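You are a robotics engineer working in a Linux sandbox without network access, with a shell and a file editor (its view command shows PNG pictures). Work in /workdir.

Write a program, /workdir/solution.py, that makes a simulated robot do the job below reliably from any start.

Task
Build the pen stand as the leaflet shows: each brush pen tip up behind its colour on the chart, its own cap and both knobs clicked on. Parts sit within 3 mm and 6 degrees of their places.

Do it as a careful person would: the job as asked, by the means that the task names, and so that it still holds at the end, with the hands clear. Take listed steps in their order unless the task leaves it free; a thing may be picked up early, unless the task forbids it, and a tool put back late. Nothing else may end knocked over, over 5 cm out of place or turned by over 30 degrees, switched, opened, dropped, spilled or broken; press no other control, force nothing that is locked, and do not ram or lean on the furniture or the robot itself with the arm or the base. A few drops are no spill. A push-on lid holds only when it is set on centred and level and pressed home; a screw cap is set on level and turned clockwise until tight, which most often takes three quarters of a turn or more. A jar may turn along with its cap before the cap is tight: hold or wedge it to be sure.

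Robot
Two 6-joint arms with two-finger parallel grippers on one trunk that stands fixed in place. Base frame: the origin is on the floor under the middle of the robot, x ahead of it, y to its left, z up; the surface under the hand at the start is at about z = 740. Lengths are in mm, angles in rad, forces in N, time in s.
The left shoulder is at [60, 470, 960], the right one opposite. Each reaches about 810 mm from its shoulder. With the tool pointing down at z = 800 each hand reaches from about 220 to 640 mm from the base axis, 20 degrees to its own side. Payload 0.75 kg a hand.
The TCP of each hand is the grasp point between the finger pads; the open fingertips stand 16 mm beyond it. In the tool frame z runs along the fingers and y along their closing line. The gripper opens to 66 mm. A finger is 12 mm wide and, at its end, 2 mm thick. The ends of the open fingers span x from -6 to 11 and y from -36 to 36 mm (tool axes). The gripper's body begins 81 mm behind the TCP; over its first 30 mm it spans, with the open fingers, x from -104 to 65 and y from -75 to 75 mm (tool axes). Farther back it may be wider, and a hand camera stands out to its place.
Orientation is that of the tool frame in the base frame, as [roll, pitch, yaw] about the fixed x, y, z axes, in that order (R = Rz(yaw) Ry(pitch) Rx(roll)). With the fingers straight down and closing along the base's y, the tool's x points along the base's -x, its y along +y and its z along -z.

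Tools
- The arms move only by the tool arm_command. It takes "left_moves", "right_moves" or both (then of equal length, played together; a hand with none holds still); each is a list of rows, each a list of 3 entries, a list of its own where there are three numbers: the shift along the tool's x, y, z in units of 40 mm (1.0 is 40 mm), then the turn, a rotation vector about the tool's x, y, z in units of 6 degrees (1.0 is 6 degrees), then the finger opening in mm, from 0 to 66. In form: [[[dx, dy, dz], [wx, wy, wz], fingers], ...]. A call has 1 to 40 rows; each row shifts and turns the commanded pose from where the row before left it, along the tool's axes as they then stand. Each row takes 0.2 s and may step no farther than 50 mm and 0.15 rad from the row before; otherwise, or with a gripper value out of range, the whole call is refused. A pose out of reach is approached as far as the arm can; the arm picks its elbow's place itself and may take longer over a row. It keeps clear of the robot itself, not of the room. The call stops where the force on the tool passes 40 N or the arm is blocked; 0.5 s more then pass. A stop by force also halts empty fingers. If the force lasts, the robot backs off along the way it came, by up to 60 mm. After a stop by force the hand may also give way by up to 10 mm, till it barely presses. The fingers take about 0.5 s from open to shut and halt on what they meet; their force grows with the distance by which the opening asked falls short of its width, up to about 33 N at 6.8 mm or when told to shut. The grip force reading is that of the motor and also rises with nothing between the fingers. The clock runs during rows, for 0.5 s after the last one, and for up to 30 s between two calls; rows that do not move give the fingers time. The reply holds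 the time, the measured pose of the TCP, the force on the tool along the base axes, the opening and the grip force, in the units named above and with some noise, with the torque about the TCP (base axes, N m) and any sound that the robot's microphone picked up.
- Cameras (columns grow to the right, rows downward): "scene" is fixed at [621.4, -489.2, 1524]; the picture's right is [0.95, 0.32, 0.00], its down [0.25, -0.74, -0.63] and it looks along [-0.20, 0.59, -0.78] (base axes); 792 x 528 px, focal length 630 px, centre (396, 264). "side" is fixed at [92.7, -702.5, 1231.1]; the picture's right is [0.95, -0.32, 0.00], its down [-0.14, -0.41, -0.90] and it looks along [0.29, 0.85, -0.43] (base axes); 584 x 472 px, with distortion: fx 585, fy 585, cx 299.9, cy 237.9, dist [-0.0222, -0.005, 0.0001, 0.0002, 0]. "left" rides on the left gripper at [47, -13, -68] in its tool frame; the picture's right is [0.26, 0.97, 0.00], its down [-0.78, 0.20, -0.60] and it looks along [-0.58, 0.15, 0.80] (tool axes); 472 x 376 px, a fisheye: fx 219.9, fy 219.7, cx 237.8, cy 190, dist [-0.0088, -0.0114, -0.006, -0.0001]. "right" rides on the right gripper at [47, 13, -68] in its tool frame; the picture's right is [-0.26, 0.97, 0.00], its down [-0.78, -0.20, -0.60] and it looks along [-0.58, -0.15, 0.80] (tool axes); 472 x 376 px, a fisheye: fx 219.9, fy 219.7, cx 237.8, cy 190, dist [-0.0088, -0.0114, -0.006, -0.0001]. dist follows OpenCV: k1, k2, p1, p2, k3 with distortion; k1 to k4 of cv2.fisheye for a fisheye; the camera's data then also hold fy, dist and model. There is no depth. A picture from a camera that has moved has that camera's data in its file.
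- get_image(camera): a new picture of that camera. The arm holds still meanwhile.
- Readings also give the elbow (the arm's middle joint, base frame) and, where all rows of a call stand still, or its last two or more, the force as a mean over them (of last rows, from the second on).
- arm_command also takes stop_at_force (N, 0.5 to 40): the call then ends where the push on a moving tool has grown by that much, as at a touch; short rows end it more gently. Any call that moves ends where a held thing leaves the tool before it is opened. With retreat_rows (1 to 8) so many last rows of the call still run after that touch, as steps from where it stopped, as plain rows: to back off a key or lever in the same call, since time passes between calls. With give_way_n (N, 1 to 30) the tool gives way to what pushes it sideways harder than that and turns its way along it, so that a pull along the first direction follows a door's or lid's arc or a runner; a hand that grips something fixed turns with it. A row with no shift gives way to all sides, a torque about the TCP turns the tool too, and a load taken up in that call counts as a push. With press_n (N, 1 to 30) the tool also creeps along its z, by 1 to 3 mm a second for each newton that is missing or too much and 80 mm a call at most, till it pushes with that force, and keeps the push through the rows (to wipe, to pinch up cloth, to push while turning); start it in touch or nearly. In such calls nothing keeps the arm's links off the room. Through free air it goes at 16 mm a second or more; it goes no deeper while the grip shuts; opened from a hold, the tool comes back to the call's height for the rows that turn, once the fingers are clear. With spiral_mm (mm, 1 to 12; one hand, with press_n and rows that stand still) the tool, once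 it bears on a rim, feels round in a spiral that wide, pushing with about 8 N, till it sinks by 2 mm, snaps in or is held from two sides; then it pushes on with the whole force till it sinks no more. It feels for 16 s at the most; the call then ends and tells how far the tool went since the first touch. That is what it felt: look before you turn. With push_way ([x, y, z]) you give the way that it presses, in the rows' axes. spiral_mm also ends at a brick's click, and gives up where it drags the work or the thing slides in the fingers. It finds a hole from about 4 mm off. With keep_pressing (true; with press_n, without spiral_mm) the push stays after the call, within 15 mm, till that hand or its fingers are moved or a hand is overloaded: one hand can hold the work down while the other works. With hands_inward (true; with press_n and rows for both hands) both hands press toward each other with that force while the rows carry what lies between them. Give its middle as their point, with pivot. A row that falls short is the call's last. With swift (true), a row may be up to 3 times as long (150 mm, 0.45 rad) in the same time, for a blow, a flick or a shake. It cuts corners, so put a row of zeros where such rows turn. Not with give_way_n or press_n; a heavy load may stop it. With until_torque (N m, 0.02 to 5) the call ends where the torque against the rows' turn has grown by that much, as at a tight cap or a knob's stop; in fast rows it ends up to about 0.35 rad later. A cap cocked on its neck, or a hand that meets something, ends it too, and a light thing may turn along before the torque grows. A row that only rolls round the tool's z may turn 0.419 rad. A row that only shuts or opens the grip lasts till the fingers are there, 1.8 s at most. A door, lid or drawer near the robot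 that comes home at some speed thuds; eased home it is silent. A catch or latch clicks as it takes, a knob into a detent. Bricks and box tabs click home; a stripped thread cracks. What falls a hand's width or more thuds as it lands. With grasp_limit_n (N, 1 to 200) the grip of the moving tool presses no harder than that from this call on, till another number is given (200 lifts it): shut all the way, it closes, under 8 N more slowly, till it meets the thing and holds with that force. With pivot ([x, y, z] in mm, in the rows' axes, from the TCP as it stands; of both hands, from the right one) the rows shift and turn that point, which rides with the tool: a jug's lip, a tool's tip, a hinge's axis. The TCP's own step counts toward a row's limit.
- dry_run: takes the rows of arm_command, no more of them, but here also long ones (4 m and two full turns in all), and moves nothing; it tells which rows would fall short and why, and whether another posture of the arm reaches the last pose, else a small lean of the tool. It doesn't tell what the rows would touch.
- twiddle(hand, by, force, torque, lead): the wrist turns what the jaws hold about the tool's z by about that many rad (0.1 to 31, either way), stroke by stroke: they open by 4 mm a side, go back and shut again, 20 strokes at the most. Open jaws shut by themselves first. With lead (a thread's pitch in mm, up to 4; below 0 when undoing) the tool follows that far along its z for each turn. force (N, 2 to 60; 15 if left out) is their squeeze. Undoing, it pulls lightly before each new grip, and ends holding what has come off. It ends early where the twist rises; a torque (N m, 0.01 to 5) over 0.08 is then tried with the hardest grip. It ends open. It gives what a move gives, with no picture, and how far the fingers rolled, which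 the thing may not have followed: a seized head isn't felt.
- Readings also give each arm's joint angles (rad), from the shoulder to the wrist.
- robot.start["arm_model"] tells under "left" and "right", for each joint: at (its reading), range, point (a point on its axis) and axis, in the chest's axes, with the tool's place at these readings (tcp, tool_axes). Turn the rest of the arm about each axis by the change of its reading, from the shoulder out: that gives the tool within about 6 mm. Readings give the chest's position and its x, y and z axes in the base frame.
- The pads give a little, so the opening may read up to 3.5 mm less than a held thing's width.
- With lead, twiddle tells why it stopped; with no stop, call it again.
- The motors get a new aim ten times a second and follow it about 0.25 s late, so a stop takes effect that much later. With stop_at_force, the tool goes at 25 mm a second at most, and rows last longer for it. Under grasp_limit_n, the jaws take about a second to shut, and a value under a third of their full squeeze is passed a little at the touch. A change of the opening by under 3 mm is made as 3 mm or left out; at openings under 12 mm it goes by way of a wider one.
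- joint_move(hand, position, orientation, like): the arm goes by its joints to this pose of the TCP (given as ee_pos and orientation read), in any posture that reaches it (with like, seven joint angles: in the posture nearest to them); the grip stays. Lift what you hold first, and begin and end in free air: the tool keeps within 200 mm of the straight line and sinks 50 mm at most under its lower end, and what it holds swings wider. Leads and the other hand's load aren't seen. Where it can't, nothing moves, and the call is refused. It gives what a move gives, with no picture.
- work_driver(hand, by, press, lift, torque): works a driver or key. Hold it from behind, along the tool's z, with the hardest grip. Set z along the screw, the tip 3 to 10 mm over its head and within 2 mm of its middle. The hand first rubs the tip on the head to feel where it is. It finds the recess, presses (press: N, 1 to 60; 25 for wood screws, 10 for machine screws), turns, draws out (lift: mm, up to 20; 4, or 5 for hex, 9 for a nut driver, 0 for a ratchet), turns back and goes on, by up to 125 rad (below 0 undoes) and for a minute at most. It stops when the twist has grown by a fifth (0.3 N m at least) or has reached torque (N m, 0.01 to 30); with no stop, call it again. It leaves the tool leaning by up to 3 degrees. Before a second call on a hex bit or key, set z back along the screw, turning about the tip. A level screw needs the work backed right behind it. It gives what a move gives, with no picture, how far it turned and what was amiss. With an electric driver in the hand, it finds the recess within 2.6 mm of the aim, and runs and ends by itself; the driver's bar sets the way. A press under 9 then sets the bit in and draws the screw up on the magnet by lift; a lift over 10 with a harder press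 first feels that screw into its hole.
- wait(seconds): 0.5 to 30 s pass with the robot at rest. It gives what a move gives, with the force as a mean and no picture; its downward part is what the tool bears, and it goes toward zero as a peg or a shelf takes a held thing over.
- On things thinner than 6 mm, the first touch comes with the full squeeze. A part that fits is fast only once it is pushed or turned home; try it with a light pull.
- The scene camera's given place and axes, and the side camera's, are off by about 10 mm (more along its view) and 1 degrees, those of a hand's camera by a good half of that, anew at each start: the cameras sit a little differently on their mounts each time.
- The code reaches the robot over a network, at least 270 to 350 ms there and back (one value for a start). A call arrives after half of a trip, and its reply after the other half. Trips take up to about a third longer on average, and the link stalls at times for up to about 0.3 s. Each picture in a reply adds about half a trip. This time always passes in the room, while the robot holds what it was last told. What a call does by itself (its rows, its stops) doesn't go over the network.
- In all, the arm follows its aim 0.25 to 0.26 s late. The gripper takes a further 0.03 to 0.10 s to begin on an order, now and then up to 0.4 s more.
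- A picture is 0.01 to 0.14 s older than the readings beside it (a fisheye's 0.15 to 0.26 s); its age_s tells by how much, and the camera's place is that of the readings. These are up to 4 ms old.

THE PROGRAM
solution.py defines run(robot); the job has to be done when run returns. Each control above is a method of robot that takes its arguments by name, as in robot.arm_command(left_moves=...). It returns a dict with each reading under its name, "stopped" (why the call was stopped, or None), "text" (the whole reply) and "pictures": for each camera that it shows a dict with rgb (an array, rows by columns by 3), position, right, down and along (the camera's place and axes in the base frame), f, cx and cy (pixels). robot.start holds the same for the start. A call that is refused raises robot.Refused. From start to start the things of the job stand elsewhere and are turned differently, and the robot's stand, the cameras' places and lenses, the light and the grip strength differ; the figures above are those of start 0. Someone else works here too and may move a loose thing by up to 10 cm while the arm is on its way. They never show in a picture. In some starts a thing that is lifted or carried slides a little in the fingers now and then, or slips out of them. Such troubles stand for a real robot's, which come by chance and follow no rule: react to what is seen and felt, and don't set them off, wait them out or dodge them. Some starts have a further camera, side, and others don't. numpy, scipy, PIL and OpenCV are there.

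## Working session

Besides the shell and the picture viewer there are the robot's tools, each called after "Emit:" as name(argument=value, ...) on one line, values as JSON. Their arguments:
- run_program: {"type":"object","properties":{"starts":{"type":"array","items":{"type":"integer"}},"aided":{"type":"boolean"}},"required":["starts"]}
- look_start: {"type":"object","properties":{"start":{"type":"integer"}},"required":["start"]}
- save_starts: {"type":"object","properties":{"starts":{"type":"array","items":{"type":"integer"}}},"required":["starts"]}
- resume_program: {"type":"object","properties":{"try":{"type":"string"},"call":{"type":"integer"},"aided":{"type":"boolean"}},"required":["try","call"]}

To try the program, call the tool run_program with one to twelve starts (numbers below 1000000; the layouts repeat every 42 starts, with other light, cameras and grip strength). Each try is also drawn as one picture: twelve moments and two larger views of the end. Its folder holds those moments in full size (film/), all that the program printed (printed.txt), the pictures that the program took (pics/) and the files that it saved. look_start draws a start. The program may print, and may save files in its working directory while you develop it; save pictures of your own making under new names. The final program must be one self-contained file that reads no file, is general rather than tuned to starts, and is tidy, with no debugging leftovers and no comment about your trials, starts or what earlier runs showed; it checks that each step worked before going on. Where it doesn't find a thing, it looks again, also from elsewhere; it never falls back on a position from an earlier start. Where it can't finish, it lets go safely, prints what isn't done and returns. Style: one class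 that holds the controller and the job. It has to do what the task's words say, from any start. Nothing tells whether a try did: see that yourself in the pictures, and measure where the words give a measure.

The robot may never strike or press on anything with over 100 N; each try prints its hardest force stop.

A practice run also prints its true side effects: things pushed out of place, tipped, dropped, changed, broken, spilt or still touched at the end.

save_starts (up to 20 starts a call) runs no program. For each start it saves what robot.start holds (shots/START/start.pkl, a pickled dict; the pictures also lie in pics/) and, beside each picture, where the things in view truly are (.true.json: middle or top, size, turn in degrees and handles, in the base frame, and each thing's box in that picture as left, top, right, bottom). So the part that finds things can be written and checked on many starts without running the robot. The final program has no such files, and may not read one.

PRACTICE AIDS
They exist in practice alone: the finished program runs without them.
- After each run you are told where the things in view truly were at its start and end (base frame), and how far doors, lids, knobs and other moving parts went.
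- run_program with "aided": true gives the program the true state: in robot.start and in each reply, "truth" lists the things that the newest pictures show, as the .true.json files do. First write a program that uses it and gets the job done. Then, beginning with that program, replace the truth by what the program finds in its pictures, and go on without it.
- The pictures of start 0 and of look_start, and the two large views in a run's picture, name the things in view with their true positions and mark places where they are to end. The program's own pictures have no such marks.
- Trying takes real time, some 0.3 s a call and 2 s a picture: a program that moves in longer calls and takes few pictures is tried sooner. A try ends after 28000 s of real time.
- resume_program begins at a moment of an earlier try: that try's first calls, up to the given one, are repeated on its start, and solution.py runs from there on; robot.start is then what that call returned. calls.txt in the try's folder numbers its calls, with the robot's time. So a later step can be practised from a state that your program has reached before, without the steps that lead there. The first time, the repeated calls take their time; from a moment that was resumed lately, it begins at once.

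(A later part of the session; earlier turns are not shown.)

```bash
cd /workdir; cat src/h_work.py src/i_job.py
```

```text
    # ------------------------------------------------------------ taking and putting

    def refit(self, view, node, errors, enough):
        """Fits a node that may have moved since it was seen: by little, or else by more."""
        before, last = self.belief(), self.pose(node)
        for k, error in enumerate(errors):
            self.loosen(node, error)
            share = self.match(view, node, enough + 0.12 * k)
            if share is None or share >= enough + 0.12 * k:
                if norm((self.pose(node) - last)[:3, 3]) < 22:
                    return share
                share = 0
            self.believe(before)
        return min(share, enough - 0.01)

    def sight_landmarks(self, view, but=None):
        """Fits the foot, and the deck that sways on it. Gives if they are where they should be."""
        shares = [self.refit(view, self.foot, (np.zeros(6), spread((3, 3, 0), (0, 0, 1))), 0.65)]
        if self.deck.parent is self.foot and self.deck is not but:
            usual = shift(0, ROW_Y, DECK_Z) @ turn("z", np.pi * (self.deck.local[0, 0] < 0))
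            self.fade(self.deck, usual, 0.85, SWAY)
            shares.append(self.refit(view, self.deck, (np.zeros(6), 3.5 * SWAY), 0.65))
        self.note('marks', shares)
        return shares[0] is None or max(share or 0 for share in shares) > 0.45

    def holder(self, part):
        return next((hand for hand, arm in self.arms.items() if arm.holds is part), None)

    def travel_to(self, hand, tool):
        q = inverse(hand, tool, REACH + 8)
        if q is None:
            raise Trouble(f"the {hand} arm does not reach there")
        self.rest(OTHER[hand])
        self.travel(hand, q)

    def take(self, part, hold):
        hand, arm, width = hold.hand, self.arms[hold.hand], hold.grip.width

        def tool(way):
            return self.backed_off(self.pose(part) @ hold.on_part, way)

        arm.opening = min(width + 30, OPEN)
        self.travel_to(hand, tool(55))
        # The chart shows edge-on to the hand that takes it.
        least = 0.45 if part is self.chart else 0.55
        errors = [resting_error(part.shape, self.pose(part), mm, degrees, 0.2)
                  for mm, degrees in ((1, 0.7), (7, 3))]
        shares = [self.refit(self.take_view(hand), part, errors, least)]
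        arm.opening = width + hold.gape
        if shares[0] is None or shares[0] >= least:
            self.glide(hand, tool(22), 12)
            shares.append(self.match(self.take_view(hand), part, least))
        shares = [share for share in shares if share is not None]
        self.note('look', part, shares)
        if max(shares, default=0) < least + 0.15 or min(shares) < least:
            part.misses.append(self.middle(part))
            raise Lost(part)
        for way, tolerance in ((22, spread((5, 3, 6), 3)), (0, spread((1.8, 1.5, 1.5), 2))):
            if (abs(self.steer(hand, arm.tool, tool(way), tolerance)) > 2.2 * tolerance).any():
                raise Trouble(f"the {hand} hand does not get to the {part.name}")
        self.set_fingers(hand, 0)
        part.source = self.pose(part)
        held = inv(self.pose(arm.tool)) @ self.pose(part) @ hold.spin
        off = between(inv(hold.grip.pose), held) * (1, 0, 1, 0, 1, 0)
        self.assume(part, arm.tool, inv(hold.grip.pose) @ motion(off), np.zeros(6))
        arm.holds, arm.grip = part, hold.grip
        self.check_grip(hand)
        self.allow_slip(hand, 0.7, 1.0, sideways=0.3)
        self.rise(hand, hold.station.entry + 8)
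        self.track(hand, landmarks=False)

    def gripping(self, hand):
        arm = self.arms[hand]
        return max(arm.grip.width - 4.5, 1.5) < arm.width < arm.grip.width + 3

    def check_grip(self, hand):
        if not self.gripping(hand):
            raise Lost(self.arms[hand].holds)

    def allow_slip(self, hand, mm, degrees, sideways=0.05, forced=False):
        """Admits that a held part may have slid or pivoted between the finger pads."""
        part = self.arms[hand].holds
        carry = adjoint(inv(part.local) @ shift(2.5, 0, 8))
        if not forced:  # a stubby part has no lever to pivot by
            degrees *= min(np.ptp(part.shape.solid.cloud, axis=0).max() / 70, 1) ** 2
        error = spread((mm, sideways, mm), (2 * sideways, degrees, 2 * sideways))
        carry[5] *= not part.shape.round
        self.cov[part.at, part.at] += carry @ np.diag(error ** 2) @ carry.T

    def track(self, hand, eye=None, landmarks=True):
        """Measures anew how a part sits in a hand. Gives if the foot is where it should be."""
        part = self.arms[hand].holds
        self.check_grip(hand)
        view = self.take_view(eye or hand)
        sighted = not landmarks or self.sight_landmarks(view)
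        before, fits = self.belief(), []
        for mm, degrees, unlikely in ((0.15, 0.25, 0), (2, 0.5, 0.05), (2, 4, 0.12), (7, 12, 0.2)):
            self.allow_slip(hand, mm, degrees)
            # The chart shows edge-on to its own hand's camera, and is easily mistaken there.
            enough = 0.85 if part is self.chart and eye is None else 0.6 + unlikely
            share = self.match(view, part, enough) or 0
            if share >= enough:
                fits.append((share - unlikely, self.belief()))
            self.believe(before)
            if share > 0.88:
                break
        if fits:
            self.believe(max(fits, key=lambda fit: fit[0])[1])
        elif eye is None:
            self.allow_slip(hand, 1, 2)
        self.note('track', view, part, self.landmarks(), [round(float(f[0]), 2) for f in fits])
        return sighted

    def doubt(self, part):
        """How unsure it is, in mm, where the end of a held part is over the foot."""
        _, rows = self.relation(self.foot, part)
        lever = 0 if part.shape.round else 100
        weights = np.square([1, 1, 0.5, 25, 25 + lever / 3, lever])
        return np.sqrt(np.diag(rows @ self.cov @ rows.T) @ weights)

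    def landmarks(self):
        return [node for node in (self.foot, self.deck) if self.foot in (node, node.parent)]

    def watch(self, part, hold):
        """Has the other hand's camera measure a held part over its place."""
        other = OTHER[hold.hand]
        point = apply(hold.station.pose, (0, 0, hold.station.entry + 15))
        if self.go_to_see(other, point, [part, *self.landmarks()], lambda: 3 * self.doubt(part),
                          (150, 200, 270, 350),
                          keep_off=[(self.moving_solid(hold.hand), hold.tool)]):
            self.track(hold.hand, other)

    def seat_of(self, hold, height=0.0):
        """The pose of a held part at a height over its station, leaning as the deck does."""
        seat = shift(z=height) @ hold.station.on_foot
        if self.deck.parent is self.foot and abs(seat[1, 3] - ROW_Y) < 1:
            x = seat[0, 3]
            sway = np.clip(apply(self.deck.local, (x * self.deck.local[0, 0], 0, 8)) - (x, ROW_Y, 0), -1, 1)
            lean = motion((0, 0, 0, -sway[1] / 50, sway[0] / 50, 0))
            seat = shift(x, ROW_Y) @ lean @ shift(-x, -ROW_Y) @ seat
        return self.pose(self.foot) @ seat @ hold.spin

    def height(self, part, hold):
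        """How far the held part still has to go down, where it is gripped."""
        return (self.pose(self.arms[hold.hand].tool) - self.seat_of(hold) @ inv(part.local))[2, 3]

    def sink(self, part, hold, rims, floor=-6.0):
        """Lowers a held part till it bears on something, by short steps where it may touch."""
        height = self.height(part, hold)
        while height > floor + 1:
            ahead = max([rim for rim in rims if rim < height + 3], default=0)
            goal = max(min(height - 4, ahead + 3), floor)
            self.glide(hold.hand, self.seat_of(hold, goal) @ inv(part.local), 6, learn=False)
            self.note('down', part, self.seat_of(hold))
            last, height = height, self.height(part, hold)
            if last - height < 0.35 * min(last - goal, 4):
                break
        return height

    def put(self, part, hold, fussy=True):
        """Sets a held part into a station and lets go of it."""
        hand, entry = hold.hand, hold.station.entry
        self.loosen(self.foot, spread((0.4, 0.4, 0), (0, 0, 0.1)))
        self.travel_to(hand, self.seat_of(hold, entry + 25) @ inv(part.local))
        if not self.track(hand) and entry:
            raise Lost(self.foot)
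        if entry and part in self.caps and part.odds < 1:
            self.orient(part)
        if fussy and abs(between(hold.grip.pose, inv(part.local)) / spread(4, 6)).max() > 1:
            raise Trouble(f"the {part.name} slid in the fingers")
        self.glide(hand, self.seat_of(hold, entry + 10) @ inv(part.local))
        self.track(hand)
        if entry:
            self.insert(part, hold)
            self.release(hand, hold.gape)
        else:
            self.sink(part, hold, ())
            self.release(hand, hold.gape)
            rest = self.seat_of(hold)
            rest[:2, 3] = part.local[:2, 3]
            self.assume(part, None, rest, resting_error(part.shape, rest, 2, 3))

    def displace(self, part, way):
        """Takes a held part to be farther this way, in the base frame, than the pictures say."""
        part.local = inv(self.pose(part.parent)) @ shift(*way) @ self.pose(part)

    def insert(self, part, hold):
        """Leads a held part into or onto its seat: a pen through the deck, then into the foot."""
        hand, self.clicked = hold.hand, False
        if part in self.pens:
            self.enter(part, hold, hold.station.entry, HOLE_DEPTH + 7, HOLE_DEPTH + 16)
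            self.track(hand)
            self.enter(part, hold, HOLE_DEPTH, -6, part.shape.home)
        else:
            floor = 0 if part is self.chart else -6
            self.enter(part, hold, hold.station.entry, floor, part.shape.home)
        if part is self.chart:
            to_the_end = shift(-np.sign(hold.spin[2, 0]) * 6.5)
            self.glide(hand, self.seat_of(hold) @ to_the_end @ inv(part.local), 3, learn=False)
            self.note('down', part, self.seat_of(hold))
        for force in (12, 18, 24) if part.shape.snap else ():
            if not self.clicked:
                self.push(hand, force)
                self.note('down', part, self.seat_of(hold))
        if self.height(part, hold) > part.shape.home + 3:
            raise Trouble(f"the {part.name} came up again")

    def enter(self, part, hold, rim, floor, home):
        """Lowers a held part from above a rim toward a floor, till it is below a height, home.

        Where it bears on something, it is pressed lightly, lined up anew, or feels round.
        Later tries go beside the seat, first the way that the cameras see worst.
        """
        hand, shape, top = hold.hand, part.shape, rim
        tolerance = spread((0.8, 0.8, 2), (0.9, 0.9, 3 if shape.round else 0.35))

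        def inside():
            return shape.round and self.height(part, hold) < min(shape.rims) - 2.5

        def off_seat():
            return (self.seat_of(hold) - self.pose(part))[:3, 3] * (1, 1, 0)

        for attempt, aside in enumerate([(0, 0)] * 3 + [(0, 1), (0, -1), (1, 0), (-1, 0), (0, 0)]):
            if attempt:
                self.allow_slip(hand, 0.7, 2)
                self.glide(hand, shift(z=6) @ self.pose(self.arms[hand].tool), learn=False)
                self.track(hand)
                if self.too_low(hold.station, inv(part.local)):
                    raise Trouble(f"the {part.name} slid in the fingers")
            if self.doubt(part) > (0.7 if attempt else 1.3):
                self.watch(part, hold)
            if inside():
                aside, rim = off_seat(), 1
            else:
                rows = self.relation(self.foot, part)[1][:2]
                ways = self.pose(part)[:3, :2] @ np.linalg.eigh(rows @ self.cov @ rows.T)[1]
                aside = ways @ aside * (2.2 if shape.round else 1.5)
            self.displace(part, aside)
            self.steer(hand, part, self.seat_of(hold, rim + 4), tolerance)
            self.note('above', part, self.seat_of(hold, rim + 4))
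            height, enough = self.sink(part, hold, shape.rims, floor), max(home, 0.3 + attempt / 5)
            if height > enough:
                # A part that is long below the fingers would pivot in them as it feels round.
                if attempt >= shape.pecks and top < DECK_Z and not inside():
                    self.feel_in(hand)
                    self.note('felt', part, self.seat_of(hold))
                    if shape is PILLAR and attempt < 6:
                        enough = -np.inf  # it may be wedged, and would jump when let go
                else:
                    self.push(hand, 5)
                    self.note('pushed', part, self.seat_of(hold))
                sank, height = height - self.height(part, hold), self.height(part, hold)
                if sank > 2 and shape is not PILLAR:
                    self.displace(part, off_seat() * shape.round * (norm(off_seat()) < 4))
                    height = self.sink(part, hold, shape.rims, floor)
            if height < enough:
                return
            self.displace(part, -aside)
            rim = min(level for level in (*shape.rims, top) if level > min(height - 5, top - 1))
        raise Trouble(f"the {part.name} does not go in")

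    def feel_in(self, hand):
        """Searches round a rim under light pressure till the held part sinks in."""
        arm = self.arms[hand]
        down = -self.pose(arm.tool)[2, :3]
        if not self.order(hand, [arm.aim] * 2, press_n=4, spiral_mm=3, push_way=down.tolist()):
            self.anchor(hand)
        self.loosen(self.foot, spread((0.6, 0.6, 0), (0, 0, 0.2)))
        self.allow_slip(hand, 0.7, 2, forced=True)
        self.track(hand)

    def release(self, hand, gape):
        """Eases the grip so that the part settles, opens the fingers and backs off."""
        arm = self.arms[hand]
        part, pose = arm.holds, self.pose(arm.holds)
        if part not in self.pillars:  # these have to stay pressed home till they are free
            self.set_fingers(hand, 0, 2)
        self.set_fingers(hand, arm.grip.width + gape)
        arm.holds = None
        self.assume(part, None, pose, resting_error(part.shape, pose, 2, 3, 3))
        self.loosen(self.foot, spread((1, 1, 0), (0, 0, 0.3)))
        self.glide(hand, self.backed_off(self.pose(arm.tool), 55), learn=False)

    def nudge(self, part):
        """Presses on top of a part with shut fingertips, harder each time, till it clicks."""
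        station = self.station(part.shape, self.pose(part))
        _, holds = self.best_leg([station], product(HANDS, part.shape.nudges), self.obstacles(part))
        if not holds:
            raise Trouble(f"no finger reaches the top of the {part.name}")
        hand, arm = holds[0].hand, self.arms[holds[0].hand]

        def tool(height):
            return shift(z=height) @ self.pose(part) @ holds[0].on_part
< truncated lines 294-318 >
...ot.local[:2, 3]
        cloud = np.vstack([apply(part.local, part.shape.solid.cloud) for part in found])
        right, left = cloud[:, 1].min() - 35, cloud[:, 1].max() + 35
        beside = cloud[(cloud[:, 0] > x + 140) & (cloud[:, 1] < y - 150), 1]
        edge = beside.max(initial=y - 330) + 20
        easel = (oblong(x + 160, x + 400, edge, y + 280, 0), oblong(x + 315, x + 400, edge, y + 280, 270))
        zones = solid(easel, block(x - 260, x + 400, left, 900, 0, 35),
                      block(x - 30, x + 400, left + 40, 900, 0, 115),
                      block(x - 260, x + 400, -900, right, 0, 40),
                      block(x + 40, x + 400, -900, right, 0, 60),
                      block(x + 10, x + 400, -900, np.clip(right, y - 438, y - 400), 0, 95), pitch=20)
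        self.furniture += [(STAND, np.eye(4)), (zones, shift(z=TABLE))]
        knobs = [knob.local[:3, 3] for knob in self.knobs if knob in found and knob.local[2, 3] > TABLE + 10]
        if len(knobs) == 2:
            dx, dy, _ = (knobs[0] - knobs[1]) * np.sign(knobs[0][1] - knobs[1][1])
            self.furniture.append((KNOB_RACK, shift(*np.mean(knobs, 0)) @ turn("z", -np.arctan2(dx, dy))))
        caps = np.array([cap.local[:2, 3] for cap in self.caps
                         if cap in found and cap.local[2, 2] > 0.9 and cap.local[2, 3] > TABLE + 5])
        if len(caps) > 1:
            caps = caps[np.argsort(caps[:, 1])]
            way, span = unit(caps[-1] - caps[0]), round(norm(caps[-1] - caps[0]) / 40)
            for k in range(span - 6, 7):
                self.furniture.append((PEG, shift(*caps[0] + 40 * k * way, TABLE)
                                       @ turn("z", -np.arctan2(*way))))

    def look_around(self, x, y, span=45):
        """Close pictures of a place on the table, from the nearer free hand."""
        hand = min(HANDS, key=lambda hand: (bool(self.arms[hand].holds), y * SIDE[hand]))
        self.arms[hand].opening = OPEN
        self.rest(OTHER[hand])
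        return [self.prepare(self.overview(hand, x + dx, y + dy, 215))
                for dx, dy in ((-30, -span), (40, 0), (-30, span))]

    def locate(self, part):
        """Finds a part: where it was last, then all over the table, then lying askew."""
        near, places = part.last, [part.last]
        views = self.look_around(*near)
        if self.find(part, views, near, 700) > SURE:
            return
        views += [self.prepare(view) for view in self.survey()]
        for _, pose in candidates(part.shape, views, near, 700)[:8]:
            if len(places) < 3 and min(norm(pose[:2, 3] - places, axis=1)) > 70:
                places.append(pose[:2, 3])
                views += self.look_around(*places[-1])
        quality, belief = self.find(part, views, near, 700), self.belief()
        if quality < SURE and self.find(part, views, near, 700, 7) < quality + 0.08:
            self.believe(belief)
            if not quality:
                raise Trouble(f"the {part.name} is not to be seen")

    def locate_foot(self):
        """Finds the foot again after it was moved, by guesses ever farther from where it was."""
        last, fits = self.foot.local, []
        offsets = sorted(product(range(-120, 121, 24), repeat=2), key=norm)
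        for view in self.look_around(*last[:2, 3]):
            self.adopt(view.reading)
            before = self.belief()
            for x, y in offsets:
                self.assume(self.foot, None, last @ shift(x, y), spread((12, 12, 0.3), (0.1, 0.1, 6)))
                share = self.match(view, self.foot, 0.7) or 0
                if share >= 0.7:
                    fits.append((share + (self.match(view, self.foot, 0.7) or 0), self.belief()))
                self.believe(before)
                if fits and fits[-1][0] > 1.92:
                    break
            if max((fit[0] for fit in fits), default=0) > 1.7:
                break
        if fits:
            self.believe(max(fits, key=lambda fit: fit[0])[1])
        self.adopt(self.reading)
        if not fits:
            raise Trouble("the foot is not to be seen")

    def explore(self):
        """Finds the foot and all the parts of the kit."""
        views, qualities = self.calibrate(), {}
        for group in ([self.deck], [self.chart], self.pens, self.pillars, self.knobs, self.caps):
            for part in group:
                part.last = self.foot.local[:2, 3]
                qualities[part] = self.find(part, views, part.last)
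            places = [self.middle(part)[:2] for part in group if qualities[part]]
            if len(places) > 2:
                near = np.median(places, 0)
                views = views + self.look_around(*near, 100)
                for part in group:
                    part.last, qualities[part] = near, self.find(part, views, near, 700)
        self.note('found', *[f'{p.name} {q:.2f}' for p, q in qualities.items() if q < 1.1])
        self.furnish()
        for part, quality in qualities.items():
            if quality < SURE:
                with suppress(Trouble):  # it is searched for again when its turn comes
                    self.locate(part)
                self.furnish()

    def recover(self, trouble):
        """Gets the hands clear after a step went wrong, and forgets where lost things were."""
        lost = [trouble.part] if isinstance(trouble, Lost) else []
        for hand, arm in self.arms.items():
            if arm.holds and not self.gripping(hand):
                lost.append(arm.holds)
                self.set_fingers(hand, min(max(arm.width, arm.grip.width) + 10, OPEN))
                self.assume(arm.holds, None, self.pose(arm.holds), np.zeros(6))
                arm.holds = None
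        for part in set(lost) - {self.foot}:
            part.last = self.middle(part)[:2]
            part.parent = part.local = None
        for hand, arm in self.arms.items():
            tool = self.pose(arm.tool)
            if (clearance(self.moving_solid(hand), tool, self.surroundings(hand)) < 15
                    or isinstance(trouble, Blocked) and trouble.hand == hand):
                self.rise(hand, arm.holds.shape.entry + 20 if arm.holds else 40)
        if self.foot in lost:
            self.locate_foot()

    def go_to_see(self, hand, point, nodes, doubt, reaches, **options):
        """Takes a free hand to where a picture leaves the least doubt. Gives if there is a way."""
        self.arms[hand].opening = OPEN
        q = self.vantage(hand, point, nodes, doubt, reaches, **options)
        if q is None or self.route(hand, q) is None:
            return False
        self.travel(hand, q)
        return True

    def sight(self, hand, cap, face):
        """How large the face at an end of a cap shows to a camera."""
        eye = self.pose(self.arms[hand].camera)[:3, 3]
        free = ~hidden(eye, apply(face, ring(6, 0)), gather(self.solids([cap], hand)))
        eye = apply(inv(face), eye)
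        return free.mean() ** 3 * max(-unit(eye)[2], 0) ** 2 * 150 / norm(eye)

    def orient(self, cap):
        """Finds out which end of a cap is the open one, by the shade in its hollow."""
        free = [hand for hand in HANDS if not self.arms[hand].holds]
        for sign, end in ((1, np.eye(4)), (-1, CAP_REVERSED)):
            face = self.pose(cap) @ end
            for hand in sorted(free, key=lambda hand: face[:3, 2] @ (shoulder(hand) - face[:3, 3])):
                if abs(cap.odds) >= 1:
                    break
                if OTHER[hand] in free:
                    self.rest(OTHER[hand])
                if self.go_to_see(hand, face[:3, 3], [], lambda: 1 - 12 * self.sight(hand, cap, face),
                                  (115, 140, 170, 210), rolls=(-60, 0, 60), limit=0):
                    view = self.take_view(hand)
                    share = self.match(view, cap, 0.7) or 0
                    self.note('end', view, cap, end, self.sight(hand, cap, face))
                    if share >= 0.7:
                        seen = self.relation(self.arms[hand].camera, cap)[0] @ end
                        weight = 20 * min(self.sight(hand, cap, face), 0.5)
                        cap.odds += sign * weight * (hollowness(view, seen) - 0.15)
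        self.note('odds', cap.odds)
        if cap.odds < 0:
            carry = adjoint(inv(CAP_REVERSED))
            self.cov[cap.at] = carry @ self.cov[cap.at]
            self.cov[:, cap.at] = self.cov[:, cap.at] @ carry.T
            cap.local, cap.odds = cap.local @ CAP_REVERSED, -cap.odds

    def seated(self, part, place, hand, foot_in_doubt=True):
        """Checks by sight whether a part sits at its place or hangs above it."""
        error = spread((0.8, 0.8, 1), (1.2, 1.2, 0 if part.shape.round else 0.2))
        if part is self.chart:
            error = spread((1.2, 0.6, 0.4), (1.5, 0.2, 0.2))
        views, weights, fits = [], [], []
        for eye in (hand, hand, OTHER[hand]):
            self.assume(part, self.foot, place, error)
            if views:
                self.rest(OTHER[eye])
                if not self.go_to_see(eye, self.middle(part), [self.foot, part],
                                      lambda: 3 * self.doubt(part), (150, 200, 270)):
                    continue
            views.append(self.take_view(eye))
            if not self.sight_landmarks(views[-1], but=part) and foot_in_doubt and len(views) > 1:
                self.locate_foot()
                return self.seated(part, place, hand, False)
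            edges = self.outline(views[-1], part, self.relation(self.arms[eye].camera, part)[0])
            weights.append(len(edges.points) if edges else 1)
            before, fits = self.belief(), []
            for hang in (np.eye(4), *part.shape.hangs):
                self.assume(part, self.foot, place @ hang, error)
                shares = [self.rematch(view, part) or 0 for view in views]
                fits.append(Record(mean=np.average(shares, weights=weights), best=max(shares),
                                   belief=self.belief()))
                self.believe(before)
            fits[0].mean += 0.3 if self.clicked and part.shape.snap else 0.07
            self.note('seated', views[-1], part, fits)
            if fits[0].best > 0.7 and all(fits[0].mean > fit.mean + 0.15 for fit in fits[1:]):
                break
        likeliest = max(fits, key=lambda fit: fit.mean)
        self.believe(likeliest.belief)
        if likeliest.best < 0.6:
            raise Lost(part)
        return likeliest is fits[0]

    def install(self, part, place):
        """Takes a part to its place on the foot, over stopovers and mishaps."""
        self.shunned = []
        for _ in range(12):
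            if part.local is None:
                self.locate(part)
            if part in self.caps and part.odds < 1:
                self.orient(part)
            goal = self.station(part.shape, self.pose(self.foot) @ place, part.shape.entry,
                                spins=CHART_ENTRIES if part is self.chart else None)
            hold = self.plan(part, goal)
            self.note('plan', part, hold, hold.station is goal)
            try:
                if not self.holder(part):
                    self.take(part, hold)
                    continue
                self.put(part, hold)
                if hold.station is not goal:
                    continue
                seat = place if part is self.chart else place @ hold.spin
                done = self.seated(part, seat, hold.hand)
                if part.shape.snap and not self.clicked:
                    done = self.seated(part, seat, self.nudge(part))
                if done:
                    return
            except (Trouble, self.robot.Refused) as trouble:
                self.note('TROUBLE', trouble)
                self.recover(trouble)
            self.shunned.append(hold)
        raise Trouble(f"the {part.name} does not get to its place")

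    def put_aside(self, part):
        """Frees the hand that holds a part: puts that on the table, or where it came from."""
        scene, hand = self.obstacles(part), self.holder(part)
        tool = frame(self.pose(self.arms[hand].tool)[:3, :3])
        lowest = apply(tool, self.moving_solid(hand).cloud)[:, 2].min()
        as_it_is = shift(z=1 - lowest) @ tool @ part.local
        for station in (*self.free_places(part.shape, part.shape.stopovers, scene),
                        self.station(part.shape, part.source),
                        *self.free_places(part.shape, [as_it_is], scene)):
            if self.holder(part):
                _, holds = self.best_leg([station], self.as_held(hand), scene)
                try:
                    if holds:
                        self.put(part, holds[0], fussy=False)
                except (Trouble, self.robot.Refused) as trouble:
                    self.recover(trouble)
        if self.holder(part):
            raise Trouble(f"there is no place to put the {part.name} down")

    def steps(self):
        """The steps of the leaflet, each a list of parts with their places on the foot."""
        ends = sorted(PILLAR_X, key=lambda x: -x * self.foot.local[1, 0])
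        pillars, knobs = (sorted(pair, key=lambda part: 0 if part.local is None else -part.local[1, 3])
                          for pair in (self.pillars, self.knobs))
        return [[(pillar, shift(x, ROW_Y, -PEG_LENGTH)) for pillar, x in zip(pillars, ends)],
                [(self.deck, shift(0, ROW_Y, DECK_Z))],
                [(knob, shift(x, ROW_Y, DECK_Z + DECK_THICKNESS)) for knob, x in zip(knobs, ends)],
                [(self.chart, shift(0, SLOT_Y, -HOLE_DEPTH))],
                [(pen, shift(x, ROW_Y, -HOLE_DEPTH)) for pen, x in zip(self.pens, PEN_X)],
                [(cap, shift(x, ROW_Y, CAP_Z)) for cap, x in zip(self.caps, PEN_X)]]

    def carry_out(self, step):
        """Installs the parts of a step. One that gives trouble is tried again after the others."""
        for part, place in 2 * step:
            try:
                if part not in self.done:
                    self.install(part, place)
                    self.done.append(part)
            except (Trouble, self.robot.Refused) as trouble:
                print(f"Trouble: {trouble}.")
                if self.holder(part):
                    self.put_aside(part)
        return all(part in self.done for part, _ in step)

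    def build(self):
        try:
            self.explore()
            for step in self.steps():
                if not self.carry_out(step):
                    break
        except (Trouble, self.robot.Refused) as trouble:
            print(f"Trouble: {trouble}.")
        for hand in HANDS:
            try:
                self.rest(hand)
            except (Trouble, self.robot.Refused) as trouble:
                print(f"The {hand} hand stays where it is: {trouble}.")
        missing = [part.name for part in self.parts if part not in self.done]
        print("Not in place: " + ", ".join(missing) if missing else "The pen stand is built.")
```

```bash
cd /workdir; cat src/e_motion.py; sed -n 285,309p src/h_work.py; sed -n 1,12p src/i_job.py
```

```text
    # ------------------------------------------------------------ moving

    def order(self, hand, aims, pace=35.0, **options):
        """Leads the motors' aim through joint angles. Gives why it stopped, if it did."""
        arm = self.arms[hand]
        rows, trail = [], [arm.aim]
        for aim in aims:
            for q in subdivided(hand, trail[-1], aim, pace):
                step = between(forward(hand, trail[-1]), forward(hand, q))
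                rows.append([list(step[:3] / 40), list(np.degrees(step[3:]) / 6), arm.opening])
                trail.append(q)
        for first in range(0, len(rows), 40):
            self.reading = self.robot.arm_command(**{hand + "_moves": rows[first:first + 40]},
                                                  **options)
            self.adopt(self.reading)
            self.clicked |= any(sound in str(self.reading.get("heard")) for sound in ("snap", "click"))
            if self.reading["stopped"] or "press_n" in options:
                arm.aim, arm.more_play = arm.q, 0.5 * arm.more_play
                return self.reading["stopped"]
        arm.aim = trail[-1]
        return None

    def aims(self, hand, path):
        """Aims past each of these true joint angles by what sag and friction take.

        Also gives the way that each joint turns last.
        """
        arm = self.arms[hand]
        q, aims, way = arm.q, [], np.zeros(6)
        for goal in path:
            change, q = goal - arm.offsets - q, goal - arm.offsets
            way = np.where(abs(change) > 0.0005, np.sign(change), way)
            ahead, back = play(hand, q) + arm.more_play
            aims.append(q - np.select([way > 0, way < 0], [ahead, back], (ahead + back) / 2))
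        return aims, way

    def follow(self, hand, path, pace=35.0, learn=False):
        """Goes through true joint angles, and may learn from where the arm comes to rest."""
        arm = self.arms[hand]
        aims, way = self.aims(hand, path)
        if self.order(hand, aims + aims[-1:], pace):
            raise Lost(arm.holds) if arm.holds and not self.gripping(hand) else Blocked(hand)
        if learn:
            gains = np.where([way > 0, way < 0], 0.45, 0.2) * abs(way)
            arm.more_play += gains * np.clip(self.posture(hand) - path[-1], -0.015, 0.015)
        else:
            arm.more_play *= 0.8 if pace > 20 else 1

    def posture(self, hand):
        return self.arms[hand].q + self.arms[hand].offsets

    def glide(self, hand, goal, pace=10.0, learn=True):
        """Takes the tool straight to a pose."""
        tool = self.arms[hand].tool
        start, path = self.pose(tool), [self.posture(hand)]
        step = between(start, goal)
        count = int(max(abs(step / spread(pace, 3)))) + 1
        for k in range(1, count + 1):
            path.append(approach(hand, path[-1], start @ motion(step * k / count) @ inv(tool.local)))
        self.follow(hand, path[1:], 1.3 * pace + 8, learn)

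    def steer(self, hand, node, goal, tolerance):
        """Brings the tool, or what it holds, to a pose. Gives by how much it is still off."""
        off = between(goal, self.pose(node))
        stalls = 0
        for _ in range(7):
            if (abs(off) < tolerance).all() or stalls > 6:
                break
            self.glide(hand, goal @ self.relation(node, self.arms[hand].tool)[0], 6)
            last, off = off, between(goal, self.pose(node))
            stalls += norm(off[:3]) * (norm((off - last)[:3]) < max(0.6, norm(off[:3]) / 3))
        return off

    def pressing(self, hand, force):
        """The aim past where the soft joints are that presses down, and what friction adds."""
        arm, q = self.arms[hand], self.posture(hand)
        torques = jacobian(hand, q)[:3].T @ forward(hand, q)[2, :3] * -force
        ahead, back = play(hand, q) + arm.more_play
        return (arm.q - (ahead + back) / 2 + torques / STIFFNESS,
                np.tanh(torques / 500) * (back - ahead) / 2)

    def push(self, hand, force):
        """Presses straight down on what the tool touches."""
        slack, full = self.pressing(hand, 0)[0], sum(self.pressing(hand, force))
        self.order(hand, [*np.linspace(slack, full, 7), full, full,
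                          *np.linspace(full, slack, 4)[:3]])
        self.order(hand, [self.pressing(hand, 3)[0]] * 2)

    def set_fingers(self, hand, opening, squeeze=200):
        arm = self.arms[hand]
        arm.opening = float(opening)
        self.order(hand, [arm.aim + 1e-5] * 4, grasp_limit_n=squeeze)

    def anchor(self, hand):
        """Gives the motors a known aim again: where the arm is."""
        arm = self.arms[hand]
        tool, arm.aim = forward(hand, arm.q), arm.q
        self.reading = self.robot.joint_move(
            hand=hand, position=tool[:3, 3].tolist(), like=np.insert(arm.q, 2, 0).tolist(),
            orientation=Rotation.from_matrix(tool[:3, :3]).as_euler("xyz").tolist())
        self.adopt(self.reading)

    def surroundings(self, hand, but=()):
        """All that a hand and its load must keep off."""
        arm = self.arms[hand]
        return gather(self.solids(but=[arm.tool, arm.holds, *but]) + self.furniture)

    def moving_solid(self, hand):
        arm = self.arms[hand]
        load = [(arm.holds.shape.solid, arm.holds.local)] if arm.holds else []
        return gather([(gripper(round(max(arm.width, arm.opening))), np.eye(4))] + load)

    def raised(self, hand, q, height):
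        """A posture with the tool higher up, and drawn in where the reach ends."""
        tool = shift(z=height) @ forward(hand, q)
        wrist = apply(tool, (0, 0, -WRIST_TO_TCP)) - shoulder(hand)
        flat = np.hypot(*wrist[:2])
        room = np.sqrt(max((REACH - 10) ** 2 - wrist[2] ** 2, 0))
        higher = inverse(hand, shift(*wrist[:2] * min(room / flat - 1, 0)) @ tool)
        if higher is None or abs(higher - q).max() > 1:
            return q - (0, height / 500, 0, 0, 0, 0)
        return higher

    def route(self, hand, goal):
        """A way through joint angles that keeps off everything, or None."""
        start, body, scene = self.posture(hand), self.moving_solid(hand), self.surroundings(hand)
        ends = [forward(hand, q) for q in (start, goal)]
        near = [clearance(body, end, scene) - 1.5 for end in ends]

        @lru_cache(maxsize=None)
        def margin(a, b):
            """The least gap along a leg, but for the stretches that leave a tight end."""
            least = np.inf
            for q in subdivided(hand, np.array(a), np.array(b), 18):
                tool = forward(hand, q)
                gap = clearance(body, tool, scene)
                if gap < min(there + max(0.1, 0.1 - there / 40) * norm((tool - end)[:3, 3])
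                             for there, end in zip(near, ends)):
                    least = min(least, gap)
                if least < 4:
                    break
            return least

        ladders = [[q] + [self.raised(hand, q, height) for height in (40, 90, 160, 240)]
                   for q in (start, goal)]
        rungs = sorted(product(range(5), repeat=2), key=sum)
        for needed, detour, (up, down) in product((18, 10, 4), ([], [rest_posture(hand)]), rungs):
            path = ladders[0][:up + 1] + detour + ladders[1][down::-1]
            if all(margin(tuple(a), tuple(b)) >= needed for a, b in zip(path, path[1:])):
                return [q for last, q in zip(path, path[1:]) if abs(q - last).max() > 1e-4]
        return None

    def travel(self, hand, goal):
        """Goes to a posture through free air, after the other hand has made way if need be."""
        path = self.route(hand, goal)
        if path is None and abs(self.posture(OTHER[hand]) - rest_posture(OTHER[hand])).max() > 0.1:
            aside = self.route(OTHER[hand], rest_posture(OTHER[hand]))
            if aside:
                self.follow(OTHER[hand], aside)
                path = self.route(hand, goal)
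        if path is None:
            raise Trouble(f"no free way for the {hand} hand")
        if path:
            self.follow(hand, path)
        if self.strayed(hand, goal) > 1:
            self.anchor(hand)
            self.follow(hand, [goal], 12, learn=True)
            if self.strayed(hand, goal) > 2:
                self.anchor(hand)
                raise Blocked(hand)

    def strayed(self, hand, goal):
        """How far an arm is off a posture, against what friction may account for."""
        off = between(forward(hand, goal), forward(hand, self.posture(hand)))
        return max(norm(off[:3]) / 14, norm(off[3:]) / radians(3))

    def rise(self, hand, least):
        """Lifts a hand by at least so much, and till it and its load are above the racks."""
        tool = self.pose(self.arms[hand].tool)
        lowest = apply(tool, self.moving_solid(hand).cloud)[:, 2].min()
        self.glide(hand, shift(z=max(least, TABLE + 45 - lowest)) @ tool, learn=False)

    def rest(self, hand):
        if abs(self.posture(hand) - rest_posture(hand)).max() > 0.1:
            self.travel(hand, rest_posture(hand))

    # ------------------------------------------------------------ choosing where to look from

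    def gaze(self, hand, point, heading, lean, roll, reach):
        """The tool's pose that has a point this far off, in the free part of the picture."""
        ahead = apply(self.arms[hand].camera.local, reach * unit(np.array([0, -0.4, 1])))
        return shift(*point) @ pointing(heading, lean, roll) @ shift(*-ahead)

    def vantage(self, hand, point, nodes, doubt, reaches, rolls=(0,), keep_off=(),
                limit=np.inf):
        """The posture from which a picture of these nodes leaves the least doubt, or None."""
        arm, belief, start = self.arms[hand], self.belief(), self.posture(hand)
        body = self.moving_solid(hand)
        scene = gather([(self.surroundings(hand), np.eye(4)), *keep_off])
        view = Record(hand=hand, lens=self.lenses[hand], rgb=self.lenses[hand]["rgb"])
        toward = np.degrees(np.arctan2(*(point - shoulder(hand))[1::-1]))
        best, least = None, limit
        for swing, lean, roll in product(range(-90, 91, 30), (10, 30, 48, 64), rolls):
            for reach in reaches:
                tool = self.gaze(hand, point, toward + swing, lean, roll, reach)
                q = inverse(hand, tool)
                if (q is not None and apply(tool, body.cloud)[:, 2].min() > TABLE + 55
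                        and clearance(body, tool, scene) > 22):
                    break
            else:
                continue
            self.suppose(hand, q - arm.offsets)
            for node in nodes:
                pose, rows = self.relation(arm.camera, node)
                edges = self.outline(view, node, pose)
                if edges:
                    design = design_matrix(edges, *imaged(view, edges, pose))
                    self.narrow(rows, information(design, 0.5 * edges.worth))
            cost = doubt() + 0.08 * abs(q - start).max()
            self.believe(belief)
            if cost < least:
                best, least = q, cost
        return best

        """Presses on top of a part with shut fingertips, harder each time, till it clicks."""
        station = self.station(part.shape, self.pose(part))
        _, holds = self.best_leg([station], product(HANDS, part.shape.nudges), self.obstacles(part))
        if not holds:
            raise Trouble(f"no finger reaches the top of the {part.name}")
        hand, arm = holds[0].hand, self.arms[holds[0].hand]

        def tool(height):
            return shift(z=height) @ self.pose(part) @ holds[0].on_part

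        arm.opening = 0.0
        self.travel_to(hand, tool(22))
        view = self.take_view(hand)
        self.sight_landmarks(view)
        self.match(view, part)
        self.steer(hand, arm.tool, tool(5), spread(1.3, 3))
        self.glide(hand, tool(-2), 4, learn=False)
        for force in (14, 20, 26):
            if not self.clicked:
                self.push(hand, force)
                self.note('push', force, self.clicked, between(tool(0), self.pose(arm.tool))[:3])
        self.rise(hand, 30)
        self.loosen(self.foot, spread((1, 1, 0), (0, 0, 0.3)))
        return hand

    # ------------------------------------------------------------ the job

    def furnish(self):
        """Marks the racks, the leaflet's easel and the ground beside the kit as taken."""
        found = [part for part in self.parts if part.local is not None]
        self.furniture = [(part.shape.rack, part.local) for part in found
                          if part.shape.rack and part.local[2, 3] > TABLE + 2.5
                          and (part not in self.pens or part.local[2, 3] > TABLE + 13)]
        x, y = self.foot.local[:2, 3]
        cloud = np.vstack([apply(part.local, part.shape.solid.cloud) for part in found])
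        right, left = cloud[:, 1].min() - 35, cloud[:, 1].max() + 35
        beside = cloud[(cloud[:, 0] > x + 140) & (cloud[:, 1] < y - 150), 1]
```

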